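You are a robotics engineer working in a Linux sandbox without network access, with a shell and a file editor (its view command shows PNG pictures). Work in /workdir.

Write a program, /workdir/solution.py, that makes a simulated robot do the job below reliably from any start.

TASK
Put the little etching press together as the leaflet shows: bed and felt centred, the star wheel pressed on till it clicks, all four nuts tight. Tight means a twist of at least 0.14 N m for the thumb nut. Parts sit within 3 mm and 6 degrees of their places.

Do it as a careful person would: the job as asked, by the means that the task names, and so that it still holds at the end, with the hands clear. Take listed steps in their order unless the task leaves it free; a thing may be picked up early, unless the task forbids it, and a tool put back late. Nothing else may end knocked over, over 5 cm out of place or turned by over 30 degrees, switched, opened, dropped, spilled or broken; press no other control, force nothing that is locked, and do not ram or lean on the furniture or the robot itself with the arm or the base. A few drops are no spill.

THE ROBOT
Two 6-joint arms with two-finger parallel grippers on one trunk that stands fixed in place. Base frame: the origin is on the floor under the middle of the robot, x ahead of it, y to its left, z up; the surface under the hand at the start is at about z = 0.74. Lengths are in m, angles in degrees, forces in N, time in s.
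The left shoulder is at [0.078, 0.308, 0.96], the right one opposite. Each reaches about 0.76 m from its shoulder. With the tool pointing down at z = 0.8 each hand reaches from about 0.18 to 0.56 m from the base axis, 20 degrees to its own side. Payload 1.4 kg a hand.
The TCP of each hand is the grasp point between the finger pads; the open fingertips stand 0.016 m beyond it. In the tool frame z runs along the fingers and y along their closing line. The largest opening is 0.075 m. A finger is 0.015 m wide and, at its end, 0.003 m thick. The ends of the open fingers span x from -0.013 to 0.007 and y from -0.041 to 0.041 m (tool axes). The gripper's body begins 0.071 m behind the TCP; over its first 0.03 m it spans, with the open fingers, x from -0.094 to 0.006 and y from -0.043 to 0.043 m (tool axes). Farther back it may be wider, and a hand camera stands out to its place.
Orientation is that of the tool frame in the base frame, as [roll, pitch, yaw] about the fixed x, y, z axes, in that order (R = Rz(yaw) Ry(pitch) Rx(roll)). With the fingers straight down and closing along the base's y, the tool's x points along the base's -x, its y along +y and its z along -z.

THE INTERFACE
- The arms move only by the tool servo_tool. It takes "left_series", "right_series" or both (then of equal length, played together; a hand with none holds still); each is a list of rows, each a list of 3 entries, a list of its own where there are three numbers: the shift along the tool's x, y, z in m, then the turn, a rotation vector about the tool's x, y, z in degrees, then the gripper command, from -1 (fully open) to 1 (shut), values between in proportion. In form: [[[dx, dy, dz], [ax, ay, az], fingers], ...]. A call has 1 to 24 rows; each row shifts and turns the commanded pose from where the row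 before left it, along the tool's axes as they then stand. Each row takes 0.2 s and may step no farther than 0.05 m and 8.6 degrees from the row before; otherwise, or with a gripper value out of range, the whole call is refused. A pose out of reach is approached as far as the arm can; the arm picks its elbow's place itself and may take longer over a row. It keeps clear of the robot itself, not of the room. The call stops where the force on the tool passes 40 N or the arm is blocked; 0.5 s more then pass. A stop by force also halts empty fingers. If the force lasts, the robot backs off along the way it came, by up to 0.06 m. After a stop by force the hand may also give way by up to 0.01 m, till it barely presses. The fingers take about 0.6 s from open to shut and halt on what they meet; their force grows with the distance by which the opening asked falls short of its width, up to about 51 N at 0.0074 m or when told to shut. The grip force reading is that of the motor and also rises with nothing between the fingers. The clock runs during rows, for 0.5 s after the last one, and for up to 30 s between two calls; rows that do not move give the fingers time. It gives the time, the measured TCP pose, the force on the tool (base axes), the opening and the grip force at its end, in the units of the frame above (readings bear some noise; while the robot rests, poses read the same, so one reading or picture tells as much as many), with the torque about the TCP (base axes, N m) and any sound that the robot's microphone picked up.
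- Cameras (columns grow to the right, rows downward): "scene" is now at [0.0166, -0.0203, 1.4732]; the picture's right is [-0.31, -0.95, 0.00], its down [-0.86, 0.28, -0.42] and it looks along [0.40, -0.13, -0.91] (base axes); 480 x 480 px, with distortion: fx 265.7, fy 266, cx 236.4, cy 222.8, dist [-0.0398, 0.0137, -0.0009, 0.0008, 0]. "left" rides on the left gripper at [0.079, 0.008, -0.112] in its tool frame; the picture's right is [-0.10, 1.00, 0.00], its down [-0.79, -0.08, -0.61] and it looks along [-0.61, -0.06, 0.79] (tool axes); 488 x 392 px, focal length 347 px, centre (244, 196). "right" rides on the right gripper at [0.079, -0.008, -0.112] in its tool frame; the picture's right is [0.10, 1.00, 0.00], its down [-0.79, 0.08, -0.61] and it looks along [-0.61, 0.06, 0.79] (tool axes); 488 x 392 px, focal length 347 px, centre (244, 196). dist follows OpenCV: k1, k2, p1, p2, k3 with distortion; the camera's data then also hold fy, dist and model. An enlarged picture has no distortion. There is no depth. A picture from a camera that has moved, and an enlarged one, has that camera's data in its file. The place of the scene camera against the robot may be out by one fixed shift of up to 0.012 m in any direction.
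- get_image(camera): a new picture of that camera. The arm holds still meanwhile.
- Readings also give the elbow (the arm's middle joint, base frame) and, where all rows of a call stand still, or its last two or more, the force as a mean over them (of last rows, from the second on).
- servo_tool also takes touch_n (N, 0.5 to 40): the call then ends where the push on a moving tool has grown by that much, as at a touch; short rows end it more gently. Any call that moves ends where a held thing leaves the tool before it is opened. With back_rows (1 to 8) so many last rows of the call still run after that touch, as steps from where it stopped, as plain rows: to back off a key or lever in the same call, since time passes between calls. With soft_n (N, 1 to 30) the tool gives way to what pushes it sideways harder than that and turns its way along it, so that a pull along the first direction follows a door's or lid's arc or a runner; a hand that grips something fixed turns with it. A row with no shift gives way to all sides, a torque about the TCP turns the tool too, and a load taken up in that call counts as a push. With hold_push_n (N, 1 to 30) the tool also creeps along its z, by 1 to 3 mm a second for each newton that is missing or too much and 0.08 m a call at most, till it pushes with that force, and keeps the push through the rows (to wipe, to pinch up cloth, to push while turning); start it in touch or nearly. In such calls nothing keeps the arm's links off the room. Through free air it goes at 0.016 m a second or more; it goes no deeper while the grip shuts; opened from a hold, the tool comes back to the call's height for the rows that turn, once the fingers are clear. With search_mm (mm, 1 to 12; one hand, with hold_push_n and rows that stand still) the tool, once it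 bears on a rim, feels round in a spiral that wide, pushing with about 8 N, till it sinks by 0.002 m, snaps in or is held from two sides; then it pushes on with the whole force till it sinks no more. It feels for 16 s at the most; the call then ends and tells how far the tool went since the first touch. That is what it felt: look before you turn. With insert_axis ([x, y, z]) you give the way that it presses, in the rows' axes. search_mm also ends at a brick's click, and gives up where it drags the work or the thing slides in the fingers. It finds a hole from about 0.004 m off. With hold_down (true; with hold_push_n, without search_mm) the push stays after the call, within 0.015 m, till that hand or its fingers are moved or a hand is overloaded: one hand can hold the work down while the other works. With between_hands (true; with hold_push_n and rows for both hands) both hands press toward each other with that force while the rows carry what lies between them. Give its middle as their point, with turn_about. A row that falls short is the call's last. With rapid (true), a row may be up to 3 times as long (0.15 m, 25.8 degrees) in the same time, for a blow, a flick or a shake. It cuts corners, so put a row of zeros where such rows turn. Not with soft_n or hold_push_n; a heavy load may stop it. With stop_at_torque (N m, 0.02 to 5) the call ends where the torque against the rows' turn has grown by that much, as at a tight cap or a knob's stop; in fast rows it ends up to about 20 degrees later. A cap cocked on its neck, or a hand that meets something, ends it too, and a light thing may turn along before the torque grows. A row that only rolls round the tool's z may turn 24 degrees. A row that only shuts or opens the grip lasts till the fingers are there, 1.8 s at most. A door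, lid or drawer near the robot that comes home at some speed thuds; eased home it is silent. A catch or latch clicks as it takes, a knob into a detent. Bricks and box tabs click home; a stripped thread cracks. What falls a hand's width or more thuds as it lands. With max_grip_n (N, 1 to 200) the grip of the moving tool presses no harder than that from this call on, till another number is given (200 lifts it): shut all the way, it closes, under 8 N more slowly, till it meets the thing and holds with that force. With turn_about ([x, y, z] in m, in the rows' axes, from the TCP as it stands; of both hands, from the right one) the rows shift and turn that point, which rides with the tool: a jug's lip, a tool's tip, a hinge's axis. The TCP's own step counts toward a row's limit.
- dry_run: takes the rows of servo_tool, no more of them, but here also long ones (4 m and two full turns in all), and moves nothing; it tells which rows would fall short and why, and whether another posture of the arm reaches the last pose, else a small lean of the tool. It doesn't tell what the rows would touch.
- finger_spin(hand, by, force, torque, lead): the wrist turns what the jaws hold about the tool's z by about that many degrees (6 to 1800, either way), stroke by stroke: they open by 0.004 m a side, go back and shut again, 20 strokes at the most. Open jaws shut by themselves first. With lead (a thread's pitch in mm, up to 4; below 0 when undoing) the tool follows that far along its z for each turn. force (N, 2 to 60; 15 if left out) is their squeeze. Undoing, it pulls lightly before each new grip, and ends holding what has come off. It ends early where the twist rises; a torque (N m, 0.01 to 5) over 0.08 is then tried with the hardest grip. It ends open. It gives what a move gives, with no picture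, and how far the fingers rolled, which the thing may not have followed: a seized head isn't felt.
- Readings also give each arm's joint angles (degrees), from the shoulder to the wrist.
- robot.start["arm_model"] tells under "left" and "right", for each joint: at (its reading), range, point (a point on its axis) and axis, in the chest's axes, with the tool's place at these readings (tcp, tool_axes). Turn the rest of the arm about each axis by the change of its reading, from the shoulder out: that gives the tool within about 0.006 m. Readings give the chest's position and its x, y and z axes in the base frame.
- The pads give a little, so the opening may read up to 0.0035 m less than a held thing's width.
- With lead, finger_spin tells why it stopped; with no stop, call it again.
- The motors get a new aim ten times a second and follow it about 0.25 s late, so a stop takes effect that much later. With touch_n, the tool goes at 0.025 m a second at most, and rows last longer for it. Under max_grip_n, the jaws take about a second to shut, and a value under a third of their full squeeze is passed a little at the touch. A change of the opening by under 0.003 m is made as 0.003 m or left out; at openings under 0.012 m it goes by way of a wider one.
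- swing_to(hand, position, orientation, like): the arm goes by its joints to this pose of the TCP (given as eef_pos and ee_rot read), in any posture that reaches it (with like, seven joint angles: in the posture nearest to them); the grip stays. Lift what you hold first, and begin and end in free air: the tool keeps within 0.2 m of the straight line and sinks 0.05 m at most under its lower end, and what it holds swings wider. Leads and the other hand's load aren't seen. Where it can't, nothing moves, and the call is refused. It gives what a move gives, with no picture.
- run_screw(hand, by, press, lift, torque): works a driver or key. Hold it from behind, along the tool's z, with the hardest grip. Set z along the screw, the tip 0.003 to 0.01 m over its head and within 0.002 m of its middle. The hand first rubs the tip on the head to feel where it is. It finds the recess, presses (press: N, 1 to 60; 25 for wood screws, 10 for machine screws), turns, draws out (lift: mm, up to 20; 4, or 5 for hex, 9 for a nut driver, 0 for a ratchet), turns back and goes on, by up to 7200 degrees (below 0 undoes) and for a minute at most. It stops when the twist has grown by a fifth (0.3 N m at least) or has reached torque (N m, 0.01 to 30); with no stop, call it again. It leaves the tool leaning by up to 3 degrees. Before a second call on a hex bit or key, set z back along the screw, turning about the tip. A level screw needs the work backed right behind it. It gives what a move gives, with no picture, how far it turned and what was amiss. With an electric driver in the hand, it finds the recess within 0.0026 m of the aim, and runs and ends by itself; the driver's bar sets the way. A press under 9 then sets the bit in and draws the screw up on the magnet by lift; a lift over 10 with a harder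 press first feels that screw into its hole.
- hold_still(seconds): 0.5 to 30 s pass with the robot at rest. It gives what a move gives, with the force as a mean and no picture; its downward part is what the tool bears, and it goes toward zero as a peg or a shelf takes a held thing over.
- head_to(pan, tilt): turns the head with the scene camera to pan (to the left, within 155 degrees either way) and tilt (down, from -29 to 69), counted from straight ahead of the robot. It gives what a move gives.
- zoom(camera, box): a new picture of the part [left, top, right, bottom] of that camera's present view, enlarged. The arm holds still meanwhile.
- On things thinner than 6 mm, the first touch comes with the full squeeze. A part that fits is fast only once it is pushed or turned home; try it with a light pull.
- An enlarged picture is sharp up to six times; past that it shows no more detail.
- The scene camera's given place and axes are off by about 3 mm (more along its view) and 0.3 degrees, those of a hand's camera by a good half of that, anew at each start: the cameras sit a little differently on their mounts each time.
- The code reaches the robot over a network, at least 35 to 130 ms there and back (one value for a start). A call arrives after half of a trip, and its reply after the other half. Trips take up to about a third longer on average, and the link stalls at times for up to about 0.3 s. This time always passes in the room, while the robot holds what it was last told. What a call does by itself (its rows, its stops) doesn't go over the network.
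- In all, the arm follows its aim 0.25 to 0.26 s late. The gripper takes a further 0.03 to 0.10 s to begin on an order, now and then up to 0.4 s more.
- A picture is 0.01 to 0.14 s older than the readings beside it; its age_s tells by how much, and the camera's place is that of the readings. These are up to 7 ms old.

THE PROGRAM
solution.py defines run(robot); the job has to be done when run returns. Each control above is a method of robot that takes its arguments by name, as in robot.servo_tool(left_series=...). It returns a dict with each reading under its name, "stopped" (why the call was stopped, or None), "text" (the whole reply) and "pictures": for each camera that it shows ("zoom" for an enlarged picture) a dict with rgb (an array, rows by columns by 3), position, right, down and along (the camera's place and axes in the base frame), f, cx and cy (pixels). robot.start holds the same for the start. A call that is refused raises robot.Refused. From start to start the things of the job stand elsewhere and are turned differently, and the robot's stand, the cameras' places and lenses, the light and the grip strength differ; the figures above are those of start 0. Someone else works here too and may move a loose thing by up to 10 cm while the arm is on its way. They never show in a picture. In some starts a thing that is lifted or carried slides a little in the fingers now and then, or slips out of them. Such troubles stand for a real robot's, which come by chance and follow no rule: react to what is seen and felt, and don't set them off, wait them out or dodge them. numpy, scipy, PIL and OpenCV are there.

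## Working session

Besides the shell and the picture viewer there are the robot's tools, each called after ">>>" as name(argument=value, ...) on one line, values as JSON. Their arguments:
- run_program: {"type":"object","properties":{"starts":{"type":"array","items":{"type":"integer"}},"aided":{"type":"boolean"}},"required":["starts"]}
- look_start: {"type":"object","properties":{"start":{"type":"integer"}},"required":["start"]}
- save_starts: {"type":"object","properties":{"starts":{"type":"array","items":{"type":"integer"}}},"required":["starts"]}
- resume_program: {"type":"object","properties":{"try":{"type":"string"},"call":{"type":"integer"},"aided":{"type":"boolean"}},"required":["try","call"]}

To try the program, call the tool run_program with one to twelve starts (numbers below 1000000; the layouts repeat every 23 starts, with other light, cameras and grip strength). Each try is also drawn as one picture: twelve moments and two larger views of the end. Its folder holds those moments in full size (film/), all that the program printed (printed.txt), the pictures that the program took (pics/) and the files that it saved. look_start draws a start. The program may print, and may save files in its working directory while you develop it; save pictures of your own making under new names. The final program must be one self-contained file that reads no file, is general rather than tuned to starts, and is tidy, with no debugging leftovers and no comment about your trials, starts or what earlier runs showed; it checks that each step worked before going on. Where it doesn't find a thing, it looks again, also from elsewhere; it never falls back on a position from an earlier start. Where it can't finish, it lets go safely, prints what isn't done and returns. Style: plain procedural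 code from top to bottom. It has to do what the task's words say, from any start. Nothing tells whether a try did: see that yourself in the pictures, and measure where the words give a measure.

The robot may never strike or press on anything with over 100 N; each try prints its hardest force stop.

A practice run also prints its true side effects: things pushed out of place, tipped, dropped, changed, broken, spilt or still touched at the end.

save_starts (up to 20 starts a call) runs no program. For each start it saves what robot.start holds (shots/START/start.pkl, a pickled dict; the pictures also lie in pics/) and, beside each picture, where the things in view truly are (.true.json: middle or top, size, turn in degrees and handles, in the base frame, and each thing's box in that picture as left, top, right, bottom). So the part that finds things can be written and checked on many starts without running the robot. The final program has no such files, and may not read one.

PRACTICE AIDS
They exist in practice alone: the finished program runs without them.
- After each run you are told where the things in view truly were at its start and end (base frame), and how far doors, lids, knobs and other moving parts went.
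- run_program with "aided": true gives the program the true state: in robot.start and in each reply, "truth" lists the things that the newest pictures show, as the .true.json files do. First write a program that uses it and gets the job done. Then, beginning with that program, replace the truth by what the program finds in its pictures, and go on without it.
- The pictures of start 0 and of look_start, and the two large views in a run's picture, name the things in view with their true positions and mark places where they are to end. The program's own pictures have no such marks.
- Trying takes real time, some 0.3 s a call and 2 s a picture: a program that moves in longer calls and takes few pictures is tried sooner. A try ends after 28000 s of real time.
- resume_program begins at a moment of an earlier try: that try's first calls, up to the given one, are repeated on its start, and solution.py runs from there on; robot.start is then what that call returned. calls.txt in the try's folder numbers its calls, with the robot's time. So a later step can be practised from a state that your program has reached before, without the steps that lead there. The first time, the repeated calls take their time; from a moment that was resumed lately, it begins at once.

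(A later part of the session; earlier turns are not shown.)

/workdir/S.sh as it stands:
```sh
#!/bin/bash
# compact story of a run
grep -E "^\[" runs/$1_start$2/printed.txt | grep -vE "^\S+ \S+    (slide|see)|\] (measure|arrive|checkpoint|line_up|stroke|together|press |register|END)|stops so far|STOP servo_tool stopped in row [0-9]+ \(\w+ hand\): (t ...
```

```bash
cd /workdir; cat src/85* src/87*
```

```text
# ---------------------------------------------------------------- bringing parts to their seats

def true_seat(kind, seat):
    """A seat, shifted sideways as far as the parts that form it are seen to be off their own places."""
    offsets = []
    for host in mounted():
        if (kind, host.kind) == ('felt', 'bed'):
            return shift(spot(host.T) * X) @ seat
        if (kind, host.kind) == ('wheel', 'drive'):
            offsets.append(spot(host.T, -70 * Y) - spot(SEATS['drive'][0], -70 * Y))
        elif kind in ('drive', 'top', 'block') and host.kind == 'cheek' and spot(host.T)[1] * spot(seat)[1] > -500:
            offsets.append(spot(host.T, 112 * Z) - spot(SEATS['cheek'][host.number], 112 * Z))
    return shift(np.mean(offsets or [0 * Z], axis=0).clip(-1.5, 1.5) * (way_out(kind) == 0)) @ seat


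def seat_miss(part, seat):
    """The step from where a part is to its seat, in the base's axes."""
    T, seat = inverse(where(world.base)) @ where(part), true_seat(part.kind, seat)
    miss = between(nearest_twin(part.kind, T, seat), seat)
    if part.kind in ROLLERS + ('nut', 'wheel'):
        miss[5 if part.kind == 'nut' else 4] = 0
    return miss


def height_over(part, seat):
    return -seat_miss(part, seat)[:3] @ way_out(part.kind)


def off_line(part, seat):
    """How far a part is to the side of the line along which it goes to its seat."""
    return norm(np.cross(seat_miss(part, seat)[:3], way_out(part.kind)))


def over_seat(arm, seat, height):
    """The pose of the tool that holds its load so far out from a seat."""
    kind = arm.load.kind
    return where(world.base) @ shift(height * way_out(kind)) @ true_seat(kind, seat) @ inverse(arm.load.T)


def measure(part, seat, cameras):
    """Look at a part, its seat and the press around that; say whether the part was seen."""
    points = np.concatenate([apply(T, part.shape.corners) for T in (where(part), where(world.base) @ seat)])
    kinds = ('cheek', 'drive', 'bridge') + LAYERS * (part.kind in LAYERS)
    near = [neighbour for neighbour in mounted() if neighbour is not part and neighbour.kind in kinds]
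    seen = [body for camera in cameras for body in look(camera, [world.base] + near + [part], points, 25)]
    if world.base not in seen and world.base.last.amount > 60 and follow_base(surroundings([where(world.base)])):
        raise Trouble('the base has been moved')
    return part in seen


def best_view(arm, part):
    """A free pose of the tool from which its camera sees most of a part, or of both ends of the bed or the felt."""
    ends = np.abs(part.shape.probes[:, 0]) > part.shape.high[0] - 1
    points, views = apply(where(part), part.shape.probes[ends | (part.kind not in LAYERS)]), []
    things = [(shape, T, 0.5) for shape, T in obstacles(arm, [part])]
    for aside, pitch in itertools.product((0, -45, 45), (-20, 5, 30)):
        try:
            tool = vantage(arm, points.mean(0), 200 + part.shape.radius, aside, pitch)
        except Trouble:
            continue
        C = tool @ arm.camera.T
        uv = pixels(arm.camera, apply(inverse(C), points))
        seen = in_sight(points, spot(C), things + [(gripper_shape(round(arm.opening), False), tool, 0)])
        seen &= ((uv > 8) & (uv < arm.camera.size - 8)).all(1)
        views.append((seen.mean() - norm(spot(tool) - points.mean(0)) / 2000, tool))
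    return max(views, key=lambda view: view[0])[1] if views else None


def second_look(arm, part, seat):
    """Have an empty hand look at a part and its seat from the side; say whether the part was seen."""
    tool = best_view(arm, part)
    if tool is None:
        return False
    travel(arm, tool)
    seen = measure(part, seat, [arm.camera])
    park(arm)
    return seen


def line_up(arm, seat, aside, height):
    """Bring the load, by sight, to so far out from a seat that is moved by aside."""
    part = arm.load
    run_up = plan_run_up(arm, arm.tool, where(world.base)[:3, :3] @ way_out(part.kind))
    arrive(arm, over_seat(arm, aside @ seat, height + 6), run_up)
    measure(part, seat, [arm.camera, world.scene])
    for attempt in range(5):
        arrive(arm, over_seat(arm, aside @ seat, height), run_up)
        if not attempt:
            measure(part, seat, [arm.camera, world.scene])
        if off_line(part, aside @ seat) < 0.6 + 0.15 * attempt and abs(height_over(part, seat) - height) < 2.5:
            return


def push_in(arm, push, **options):
    """Push the load toward its seat with a force."""
    axis = arm.tool[:3, :3].T @ where(world.base)[:3, :3] @ -way_out(arm.load.kind)
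    return servo([(arm, [arm.aim] * 10)], hold_push_n=push, insert_axis=axis.tolist(), **options)


def after_contact(arm, seat):
    """See how far out from its seat the load is, now that it may have been pushed about."""
    unsettle(arm)
    loosen(arm.load, six(0.3, 0.5))
    measure(arm.load, seat, [arm.camera, world.scene])
    return height_over(arm.load, seat)


def slanted(seat, side, over, share=1.0):
    """The move that lowers the end of a roller on one side (1, -1 or 0 for neither) and shifts it so far to that side."""
    return shift(spot(seat) + over * side * Y) @ turn(X, -6 * share * side) @ shift(-spot(seat))


def tuck_poses(arm, plan, aside, side):
    """The way of a roller into its narrow gap: low end first, then against that side so that the high end clears."""
    stages = [(-1.3, -4.5, 1), (4, -4.5, 1), (3.5, -8, 0.85), (1.5, -12, 0.3), (0, -15, 0)]
    return [over_seat(arm, aside @ slanted(plan.seat, side, over, share) @ plan.seat, max(ENTRY[arm.load.kind] + height, plan.drop))
            for over, height, share in stages]


def low_sides(arm, plan):
    """The sides on which the end of a roller can go in first, the better one first."""
    def room(side):
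        tools = np.array(tuck_poses(arm, plan, np.eye(4), side))
        return min(leeway(arm, tools).min(), leeway(arm, lifted(tools[0], 18)), room_along(arm, solve(arm, tools), 9, False).min())

    return sorted((side for side in SIGNS if room(side) > 1.5), key=room, reverse=True) or [0]


def enter(arm, plan, aside, side):
    """Line the load up and bring it a short way into the press; False if it is caught there."""
    part, entry = arm.load, ENTRY[arm.load.kind]
    if part.kind not in ROLLERS:
        line_up(arm, plan.seat, aside, entry + 3.5)
        return not feel_toward(arm, over_seat(arm, aside @ plan.seat, max(entry - 13, plan.drop or -2.5)), 1.6)
    line_up(arm, plan.seat, aside @ slanted(plan.seat, side, -1.3), entry + 6)
    creep(arm, tuck_poses(arm, plan, aside, side))
    return after_contact(arm, plan.seat) < max(entry - 9, plan.drop + 1.5) and abs(seat_miss(part, plan.seat)[3]) < 4.5


def lower(arm, plan, aside, side, searching):
    """Move the load on until it is near enough to its seat to be let go; False if it gets stuck."""
    kind, end = arm.load.kind, plan.drop or -2.5
    stuck = not enter(arm, plan, aside, side)
    if stuck and kind in ROLLERS:
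        return False
    if not stuck and ENTRY[kind] - 13 > end:
        stuck = feel_toward(arm, over_seat(arm, plan.seat, end), 5, 14)
    reached = np.inf
    while (height := after_contact(arm, plan.seat)) > plan.drop + (2 if stuck else 2.5 if kind == 'block' else 3.5):
        if height > reached - 2:
            return False
        reached = height
        if stuck and (height > ENTRY[kind] - 5 or kind == 'block'):
            if not searching or off_line(arm.load, plan.seat) > 4 or norm(seat_miss(arm.load, plan.seat)[3:]) > 8:
                return False
            push_in(arm, 8, search_mm=7)
            if off_line(arm.load, plan.seat) > 7:
                return False
        stuck = feel_toward(arm, over_seat(arm, plan.seat, end), 3, 14)
    return True


def lay_true(arm, plan):
    """Lift the bed or the felt a little and lay it down anew, until it is in the middle."""
    aside = np.zeros(3)
    for count in range(5):
        if norm(seat_miss(arm.load, plan.seat)[:2] * [0.6, 1]) < 0.8 + 0.1 * count:
            return
        seat = shift(aside) @ plan.seat
        creep(arm, [lifted(arm.tool, 7), over_seat(arm, seat, plan.drop + 9), over_seat(arm, seat, plan.drop or -0.5)])
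        after_contact(arm, plan.seat)
        aside += seat_miss(arm.load, plan.seat)[:3] * [0.7, 0.5, 0]


def insert(arm, plan):
    """Bring the load into its seat, after each failure a little to another side; return the plan that worked."""
    part, entry, out = arm.load, ENTRY[arm.load.kind], way_out(arm.load.kind)
    near, far = circle(0 * Z, out, 1.3, 5)[0][[0, 2, 4, 1, 3]], circle(0 * Z, out, 2.2, 6)[0][[0, 3, 1, 4, 2, 5]]
    unseen = 0
    for attempt, aside in enumerate([0 * Z] * (1 + (part.kind in ROLLERS + ('wheel',))) + [*near, 0 * Z, *far]):
        travel(arm, over_seat(arm, plan.seat, entry + 18))
        seen = measure(part, plan.seat, [arm.camera])
        if attempt in (1, 7) or not seen:
            seen |= second_look(other(arm), part, plan.seat)
        unseen = 0 if seen else unseen + 1
        if unseen > 1:
            raise Trouble(f'the {part.kind} is not seen in the fingers')
        sides = low_sides(arm, plan) if part.kind in ROLLERS else [0]
        searching = attempt >= dict(wheel=2, block=2).get(part.kind, 7)
        if lower(arm, plan, shift(aside), sides[attempt % len(sides)], searching):
            if part.kind != 'nut' or start_thread(arm, plan.number):
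                return plan
        slide(arm, over_seat(arm, plan.seat, entry + 10), 5)
        unsettle(arm)
        plan = seat_plan(arm, part, plan.number, inverse(part.T), arm.width)
        if not plan:
            raise Trouble(f'the {part.kind} has turned too far in the fingers')
    raise Trouble(f'the {part.kind} does not go in')


def sits(part, number):
    """Whether a part is in a seat; a nut, the wheel, the bed or the felt may have some way to go, and a roller has play."""
    seat = SEATS[part.kind][number]
    miss, height = seat_miss(part, seat), height_over(part, seat)
    deep = abs(height) < 2.5 or 0 < height < dict(nut=12, wheel=7).get(part.kind, 0)
    aside = norm(miss[:2] * [1, 0.6]) if part.kind in ROLLERS else \
        norm(miss[:2] * [0.2, 1]) if part.kind in LAYERS else off_line(part, seat)
    play = 5 if part.kind == 'nut' and height < 5 else 2.2
    return deep and aside < play and norm(miss[3:]) < dict(bridge=9, nut=9, wheel=6).get(part.kind, 4)


def note_seated(part, number):
    """Note that a part sits in a seat: a roller can then be off only along its shaft, and the felt rides on the bed."""
    attach(part, world.base)
    part.seated, part.number = True, number
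    B, seat = where(world.base), SEATS[part.kind][number]
    miss = seat_miss(part, seat)
    if part.kind in ROLLERS:
        restart(part, B @ nudge(part.T, miss * [1, 0, 1, 1, 0, 1]), ROLLER_PLAY, world.base)
    if part.kind in LAYERS:
        holder = parts_of('bed')[0] if part.kind == 'felt' else world.base
        restart(part, B @ nudge(true_seat(part.kind, seat), -miss * [1, 1, 0, 0, 0, 1]), LAYER_PLAY, holder)


def unseat(part):
    attach(part, None)
    part.seated, part.number, part.twists, part.tight = False, None, [], False


def release(arm, plan):
    """Let go of a part at its seat and check that it sits there."""
    part = arm.load
    let_go(arm, world.base)
    withdraw(arm)
    seat = lifted(plan.seat, ENTRY['nut'] - 0.5) if part.kind == 'nut' else plan.seat
    for again in (False, True):
        restart(part, where(world.base) @ seat, LAYER_PLAY if part.kind in LAYERS else six(1.5, 2), world.base)
        part.found = second_look(arm, part, seat) if again else measure(part, seat, [arm.camera, world.scene])
        if part.found and sits(part, plan.number):
            return note_seated(part, plan.number)
    unseat(part)
    raise Trouble(f'the {part.kind} does not sit right')


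def fetch(loose, number):
    """Take one of some loose parts such that it can go to a seat; return the arm and the plan, or None for now."""
    options = [(pick, part) for part in loose for pick in direct_picks(part, number, where(part))[:6]]
    best = Record(cost=np.inf)
    for pick, part in sorted(options, key=lambda option: option[0].cost):
        plan = seat_plan(pick.arm, part, number, pick.square, pick.width) if pick.cost < best.cost - 2 else None
        if plan and max(pick.cost, pick.own + plan.cost) < best.cost:
            best = Record(cost=max(pick.cost, pick.own + plan.cost), pick=pick, part=part)
    if best.cost == np.inf:
        return get_at(loose, shunned_by_base(), where(world.base))
    if take(best.part, best.pick):
        plan = seat_plan(best.pick.arm, best.part, number, inverse(best.part.T), best.pick.width)
        return (best.pick.arm, plan) if plan else stow(best.pick.arm)


def advance(kind):
    """Do the next thing that brings a part of a kind nearer to its seat."""
    find_missing()
    loose = [part for part in loose_parts() if part.kind == kind]
    if not loose:
        for part in parts_of(kind):
            part.sought = False
        world.phantoms = []
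        raise Trouble(f'a {kind} is not to be found')
    for part, number in itertools.product(loose, open_seats(kind)):
        if sits(part, number):
            return note_seated(part, number)
    strays = blockers(where(world.base)[None], kind == 'wheel')
    if strays and strays[0].kind != kind:
        return get_at(strays[:1], shunned_by_base(), where(world.base))
    number = open_seats(kind)[0]
    fetched = fetch(strays[:1] or loose, number)
    if fetched:
        arm, plan = fetched
        world.clicked &= kind != 'wheel'
        plan = insert(arm, plan)
        if kind in LAYERS:
            lay_true(arm, plan)
        if kind == 'wheel':
            press_home(arm, plan.seat)
        release(arm, plan)


def mount(kind):
    """Bring all parts of a kind to their seats."""
    for _ in range(5 * len(SEATS[kind]) + 5):
        if open_seats(kind):
            advance(kind)
    if open_seats(kind):
        raise Trouble(f'no headway with the {kind}')
    if kind == 'wheel' and not world.clicked:
        press_again(parts_of('wheel')[0])
        if not world.clicked:
            raise Trouble('the wheel does not click')


# ---------------------------------------------------------------- the wheel and the nuts

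NUT_WIDTH, NUT_OPENING, PITCH = 23.2, 32.0, 1.0

# The twists (N m) beyond the joints' own drag from which a nut counts as snug and as tight, and the most to give it.
SNUG, TIGHT, MOST_TWIST = 0.08, 0.2, 0.5


def hold_down(arm, aims):
    """Press the base onto the table with an empty hand, clear of the other one's aims; False if it cannot get there."""
    B, second = where(world.base), shapes_of(other(arm)) + [(gripper_shape(22), T) for T in aims]
    costs = brace_costs(arm, B) + crowding(inverse(B) @ other(arm).tool[None])[:, 0] / 2
    some = cheapest(costs, 60)
    tools = B @ braces().tools[some]
    shapes = [(gripper_shape(0), tools)] + limbs(arm, solve(arm, tools))[1:]
    room = np.min([clearance(shape, poses, second, 30) for shape, poses in shapes], axis=0)
    for i in cheapest(np.where(room > 8, costs[some] + (30 - room) / 3, np.inf), 1):
        set_fingers(arm, 0, max_grip_n=15)
        travel(arm, lifted(tools[i], 40))
        look(arm.camera, [world.base] + parts_of('cheek'))
        for height in (25, 7):
            steer(arm, lifted(where(world.base) @ braces().tools[some[i]], height), 1.5)
        slide(arm, lifted(arm.tool, -10), 3, touch_n=8)
        servo([(arm, [arm.aim] * 8)], hold_push_n=25, hold_down=True)
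        return True
    return False


def press(arm, most):
    """Push the wheel along its shaft, harder and harder until it clicks, and ease off again.

    Each joint is given its share of the push, so that the soft wrist keeps its angles and the wheel stays straight.
    """
    wrist, start, trim = STIFFNESS < 1, arm.read, np.zeros(6)
    for push in np.arange(6, most + 1, 4):
        trim += 0.8 * (start - arm.read)
        aim = np.where(wrist, start + trim, arm.read) + push * push_lead(arm, arm.read, where(world.base))
        poses = in_rows(arm, [forward(arm, aim)])
        stopped = servo([(arm, poses + poses[-1:] * 2)])
        log('press', push, stopped, 'F', arm.force, 'T', arm.torque, 'moved', (arm.read - start).round(1), 'lead', (aim - arm.read).round(1), between(forward(arm, start), forward(arm, arm.read)).round(1))
        if stopped or world.clicked or norm(spot(forward(arm, arm.read)) - spot(forward(arm, start))) > 25:
            break
    slack = np.where(wrist, start, arm.read - 0.3 * push * push_lead(arm, arm.read, where(world.base)))
    servo([(arm, in_rows(arm, forward(arm, np.linspace(solve(arm, arm.aim), slack, 10)[1:])))])


def press_home(arm, seat):
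    """Press the wheel on until it clicks, with the other hand holding the base down if a light push does not do."""
    for most in (16, 42, 42):
        if world.clicked:
            return
        lead = push_lead(arm, arm.read, where(world.base))
        aims = forward(arm, true_joints(arm) + np.array([[12], [24], [36]]) * lead)
        braced = most > 20 and hold_down(other(arm), aims)
        before = arm.tool
        press(arm, most)
        moved = between(before, arm.tool) * [1, 1, 0, 0, 0, 1]
        if braced:
            relax(other(arm))
            withdraw(other(arm))
            park(other(arm))
        if norm(moved[:2]) > 9:
            world.base.T = flat(nudge(before, moved) @ inverse(before) @ world.base.T)
        loosen(world.base, six((2 + norm(moved[:2]) / 4, 0.01), (0.01, 1 + abs(moved[5]))))
        after_contact(arm, seat)


def press_again(wheel):
    """Take hold of the wheel on its shaft and press it home."""
    B, T = where(world.base), where(wheel)
    options = [pick for arm in world.arms for pick in picks(arm, wheel, T, grasps('wheel').costs, 100)]
    costs = np.array([pick.own + work_cost(pick.arm, 'wheel', B, inverse(B) @ T @ pick.hold[None])[0] for pick in options])
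    for i in cheapest(costs, 1):
        if grip(wheel, options[i]):
            wheel.seated, seat = False, SEATS['wheel'][0] @ symmetries('wheel', True)
            seat = seat[(seat[:, :3, :3] * (inverse(B) @ T)[:3, :3]).sum((1, 2)).argmax()]
            press_home(options[i].arm, seat)
            release(options[i].arm, Record(seat=seat, number=0))


def round_rod(number, tool, angles):
    """The poses of a tool that turns a nut down its rod by these angles."""
    axis = where(world.base) @ SEATS['nut'][number]
    return axis @ shift(-PITCH / 360 * angles[:, None] * Z) @ turn(Z, -angles) @ inverse(axis) @ tool


def start_thread(arm, number):
    """Turn the nut in the hand onto its rod, and try with a light pull whether its thread has caught."""
    tools = round_rod(number, lifted(arm.tool, -1), np.arange(1, 21) * 7.5)
    free = np.minimum(leeway(arm, tools), leeway(arm, lifted(tools, 25))) > 3
    free &= room_along(arm, solve(arm, tools), 3, False) > 1
    follow(arm, tools[:max(np.r_[free, False].argmin(), 6)])
    relax(arm)
    before, aim = arm.tool, arm.aim
    slide(arm, lifted(before, 9), 3, touch_n=9)
    rise = spot(arm.tool, PINCH)[2] - spot(before, PINCH)[2]
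    log('pull', round(rise, 1), arm.force, between(before, arm.tool).round(1))
    if rise < 4.5:
        servo([(arm, in_rows(arm, [aim]))])
    return rise < 4.5


def stroke_for(nut):
    """The best stroke on a nut: the arm, its tool's first pose in the base's frame and the angle."""
    way, B, best = ways('nut', nut.number), where(world.base), Record(cost=np.inf)
    options = list(itertools.product(world.arms, (30, 60, 90, 120, 150)))
    costs = np.array([work_cost(arm, 'nut', B, way.tools, angle) + 500 / angle for arm, angle in options])
    costs += grasps('nut').costs[way.index] + way.costs / 2
    for k in np.argsort(costs.min(1)):
        arm, angle = options[k]
        for i in cheapest(costs[k], 150):
            if costs[k, i] < best.cost - 0.5:
                tools = B @ about_rod(way.tools[i], np.arange(0, angle + 1, 15))
                room = room_cost(tools, np.full(len(tools), NUT_WIDTH + 2), obstacles(arm, [nut]), [10 * Z]).max()
                best = min(best, Record(cost=costs[k, i] + room, arm=arm, tool=way.tools[i], angle=angle),
                           key=lambda stroke: stroke.cost)
    if best.cost == np.inf:
        raise Trouble('no way to turn a nut')
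    return best


def nut_height(nut):
    return height_over(nut, SEATS['nut'][nut.number])


def at_nut(nut, stroke, angles=0.0):
    """The poses of the tool, so far into a stroke, at a nut as it is seen now."""
    return where(world.base) @ shift(spot(nut.T) - spot(SEATS['nut'][nut.number])) @ about_rod(stroke.tool, angles)


def reach_nut(nut, stroke):
    """Bring the open fingers round a nut on its rod."""
    arm, seat = stroke.arm, SEATS['nut'][nut.number]
    use(arm)
    set_fingers(arm, NUT_OPENING)
    travel(arm, hover_above(arm, at_nut(nut, stroke), NUT_OPENING))
    if not measure(nut, seat, [arm.camera]):
        restart(nut, where(world.base) @ nudge(nut.T, seat_miss(nut, seat) * [1, 1, 0, 1, 1, 0]), six(1.5, (2, 10)), world.base)
        if not second_look(arm, nut, seat):
            unseat(nut)
            nut.found = False
            raise Trouble('a nut has gone from its rod')
        travel(arm, hover_above(arm, at_nut(nut, stroke), NUT_OPENING))
    steer(arm, lifted(at_nut(nut, stroke), 17), 1.5, 1)
    look(arm.camera, [nut])
    steer(arm, lifted(at_nut(nut, stroke), 14), 1.2)
    if feel_toward(arm, at_nut(nut, stroke), 3):
        raise Trouble('the fingers do not get round a nut')


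def note_twist(nut, twist):
    """Take in the twist read after a turn; while the nut is still high on its rod, that is the joints' drag."""
    if nut_height(nut) > 5:
        nut.drags.append(twist)
    nut.twists = nut.twists[-9:] + [twist - np.clip(np.median(nut.drags or [0.09]), 0.03, 0.25)]
    nut.tight = sum(twist > TIGHT for twist in nut.twists) > 1


def last_twist(nut):
    """The greatest of a nut's last twists, for the twist dips where the fingers ride over its corners."""
    return max(nut.twists[-3:], default=0)


def turn_nut(nut, stroke, level, squeeze):
    """Grip a nut and turn it, in smaller steps as its twist grows, till the stroke ends or it is far enough."""
    arm, turned = stroke.arm, 0
    steer(arm, at_nut(nut, stroke), 1.5, 1)
    if norm(between(arm.tool, at_nut(nut, stroke))[:3]) > 9:
        raise Trouble('the fingers have caught on a nut')
    start, lead = arm.tool, between(forward(arm, arm.read), arm.aim)
    arm.fingers = 1.0
    while turned < stroke.angle and not (turned and far_enough(nut, level)):
        step = 7 if last_twist(nut) > SNUG else 26 if nut_height(nut) < 4.2 else 150
        goal = turned + step if turned + step < stroke.angle - 4 else stroke.angle
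        tools = round_rod(nut.number, start, np.linspace(turned, goal, int((goal - turned) / 7.6) + 2)[1:])
        stopped = follow(arm, tools, lead, max_grip_n=squeeze, stop_at_torque=MOST_TWIST)
        miss = between(tools[-1], arm.tool)
        log('stroke', nut.number, 'STOP' if stopped else '-', goal, arm.torque, arm.force, f'open {arm.opening:.1f}', miss.round(1), f'h {nut_height(nut):.2f}')
        if arm.opening < NUT_WIDTH - 4 or norm(miss[:3]) > 8 and not stopped or stopped and 'torque' not in stopped:
            set_fingers(arm, NUT_OPENING)
            raise Trouble('a stroke on a nut went astray')
        note_twist(nut, MOST_TWIST if stopped else arm.torque[2])
        turned = goal - max(miss[5], 0) * bool(stopped)
        if stopped:
            break
    nut.T = nudge(nut.T, -turned * np.r_[PITCH / 360 * Z, Z])
    loosen(nut, six((0.1, 0.3), (0.3, 8)))
    return turned


def far_enough(nut, level):
    """Whether a nut is down to a level (mm over its seat) or snug; with no level, whether it is tight."""
    if level is None:
        return nut.tight
    return nut_height(nut) < level or nut_height(nut) < 5 and last_twist(nut) > SNUG


def screw(number, level):
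    """Turn the nut on a rod, stroke by stroke, down to a level or (None) tight."""
    mount('nut')
    nut = next(nut for nut in parts_of('nut') if nut.number == number)
    nut.tight, nut.twists = False, [last_twist(nut)]
    if far_enough(nut, level):
        return
    stroke = stroke_for(nut)
    arm = stroke.arm
    reach_nut(nut, stroke)
    for count in range(3000 // stroke.angle):
        slipping = count > 0 and np.median(nut.twists) > SNUG
        turned = turn_nut(nut, stroke, level, 42 if slipping else 32)
        if far_enough(nut, level):
            break
        arm.fingers = fingers_for(NUT_OPENING)
        follow(arm, at_nut(nut, stroke, np.linspace(turned, 0, int(turned / 8) + 2)))
        if count % 2 == 0:
            look(arm.camera, [nut])
    relax(arm)
    set_fingers(arm, NUT_OPENING)
    withdraw(arm)
    if not far_enough(nut, level):
        raise Trouble('a nut turns without coming down')
```

```bash
cd /workdir; ./S.sh 044 35 | tail -70
```

```text
[31 t63] [[77.56 77.56]
[31 t63] better_stances [([ 368., -90., -165.]), array([368., -70., 15.])] 
[44 t123] grip base left True cost 6.0 open 17.9 hold [-78. -43. 51. -98. 98. 45.] lean 50 
[53 t140] grip base right True cost 4.3 open 17.9 hold [ 78. 40. 56. 116. -116. 21.] lean 21 
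[66 t161] haul miss [ 5.6 -2. -0. 0. -0. -1.7] 
[66 t161] better_stances [] 
[78 t187] grip cheek left True cost 2.6 open 32.3 hold [-23. 7. 109. 104. 104. -38.] lean 39 
[93 t211] enter True side 0 miss [ 0.1 -0.4 -127.3 0. -0.2 -0.1] 
[98 t218] lower True drop 0.0 miss [ 1. -0.6 -1.8 0. -0.1 -0.2] 
[102 t223] release 0 [('cheek', ([ 0.1, -0.2, -1. , -0.1, 0.2, -0.2]))] 
[112 t243] grip cheek left True cost 2.6 open 32.3 hold [-23. 7. 109. 104. 104. -38.] lean 39 
[124 t260] enter True side 0 miss [ -0. 0.3 -126.5 0.1 -0.1 -0. ] 
[128 t266] lower True drop 0.0 miss [ 0.4 0.5 -1.1 0.4 0.1 -0.6] 
[130 t270] TEXT left hand out of reach, approached as far as the arm can: row 1 (row 1: the arm can't take that pose from this pos
[133 t272] release 1 [('cheek', ([-0.1, -0.5, -0.3, -0.3, 0.1, -1. ]))] 
[143 t290] grip guide left True cost 6.8 open 12.5 hold [ 0. 9. 12. 127. 127. -0.] lean 1 
[157 t315] creep None [ 0.5 0.2 -3.6 -0.1 0.1 -0.1] F [-2.2 6.3 0.6] 
[159 t315] enter True side -1 miss [-0.7 0.4 -1.9 0.1 0. -0.1] 
[162 t317] lower True drop 0.0 miss [-0.3 0.6 -0.4 -0.8 0. 0.2] 
[168 t323] release 0 [('guide', ([ 0. , -0.1, -0. , -0. , 0. , -0. ]))] 
[176 t351] grip guide right False cost 11.9 open 22.0 hold [ 0. 5. 14. 116. 116. -21.] lean 19 
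[185 t362] grip guide right True cost 10.1 open 12.5 hold [ 0. 5. 14. 116. 116. -21.] lean 19 
[198 t387] creep None [ 0.3 -1.6 -1.9 -0.2 0.3 -0.5] F [-4.4 -2.6 1.2] 
[200 t387] enter True side 1 miss [ 0.4 -0.5 -0.7 -0.2 0. -0.8] 
[203 t389] lower True drop 0.0 miss [ 0.3 -0.1 0.2 -0.6 0. -0.2] 
[208 t393] release 1 [('guide', ([-0. , -0.6, 0. , -0. , 0. , -0. ]))] 
[218 t412] grip drive right True cost 19.1 open 29.3 hold [ 0. -11. 12. -122. 122. 11.] lean 10 
[232 t437] creep None [-1.4 -1.4 -1.3 -0. 0.3 -0.2] F [-2.7 -3.9 -1.9] 
[234 t437] enter True side 1 miss [ 2.6 0.6 -71.8 0.1 0. -0.7] 
[237 t440] lower True drop 30.0 miss [ -0.3 0.8 -29.8 -0. 0. -0.4] 
[243 t447] release 0 [('drive', ([-0. , 0.1, 0. , 0. , 0. , 0. ]))] 
[255 t475] grip wheel right True cost 15.6 open 20.5 hold [ -7. -7. 33. -50. 122. 24.] lean 50 
[270 t505] enter True side 0 miss [ 0.3 1.8 -0.6 0.1 0. -0. ] 
[273 t506] lower True drop 0.0 miss [ 1. 1.3 -0.1 0.1 0. 0.2] 
[287 t530] TEXT left hand out of reach, approached as far as the arm can: row 2 (row 2: the arm would meet the robot's body; short
[287 t530] hold_down True F [ 1.14 3.76 10.18] 
[288 t532] STOP stopped in row 3 (left hand): the arm was blocked (hand on something outside)
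[289 t532] STOP stopped in row 1 (left hand): the arm was blocked (hand on something outside)
[290 t533] STOP stopped in row 1 (left hand): the arm was blocked (hand on something outside)
[305 t565] hold_down True F [ 0.4 -1.4 1.7] 
[306 t566] STOP stopped in row 3 (left hand): the arm was blocked (arm near the other arm)
[307 t567] STOP stopped in row 1 (left hand): the arm was blocked (arm near the other arm)
[319 t587] release 0 [('wheel', ([-0.9, 0.8, 0.3, -0.6, 0. , -0.7]))] 
[319 t587] TROUBLE the wheel does not click 
[322 t601] TROUBLE the wheel does not click 
[322 t601] TROUBLE the wheel does not click 
[322 t601] TROUBLE the wheel does not click 
[322 t601] TROUBLE the wheel does not click 
[322 t601] TROUBLE the wheel does not click 
[322 t601] cpu 75 rss 530
```

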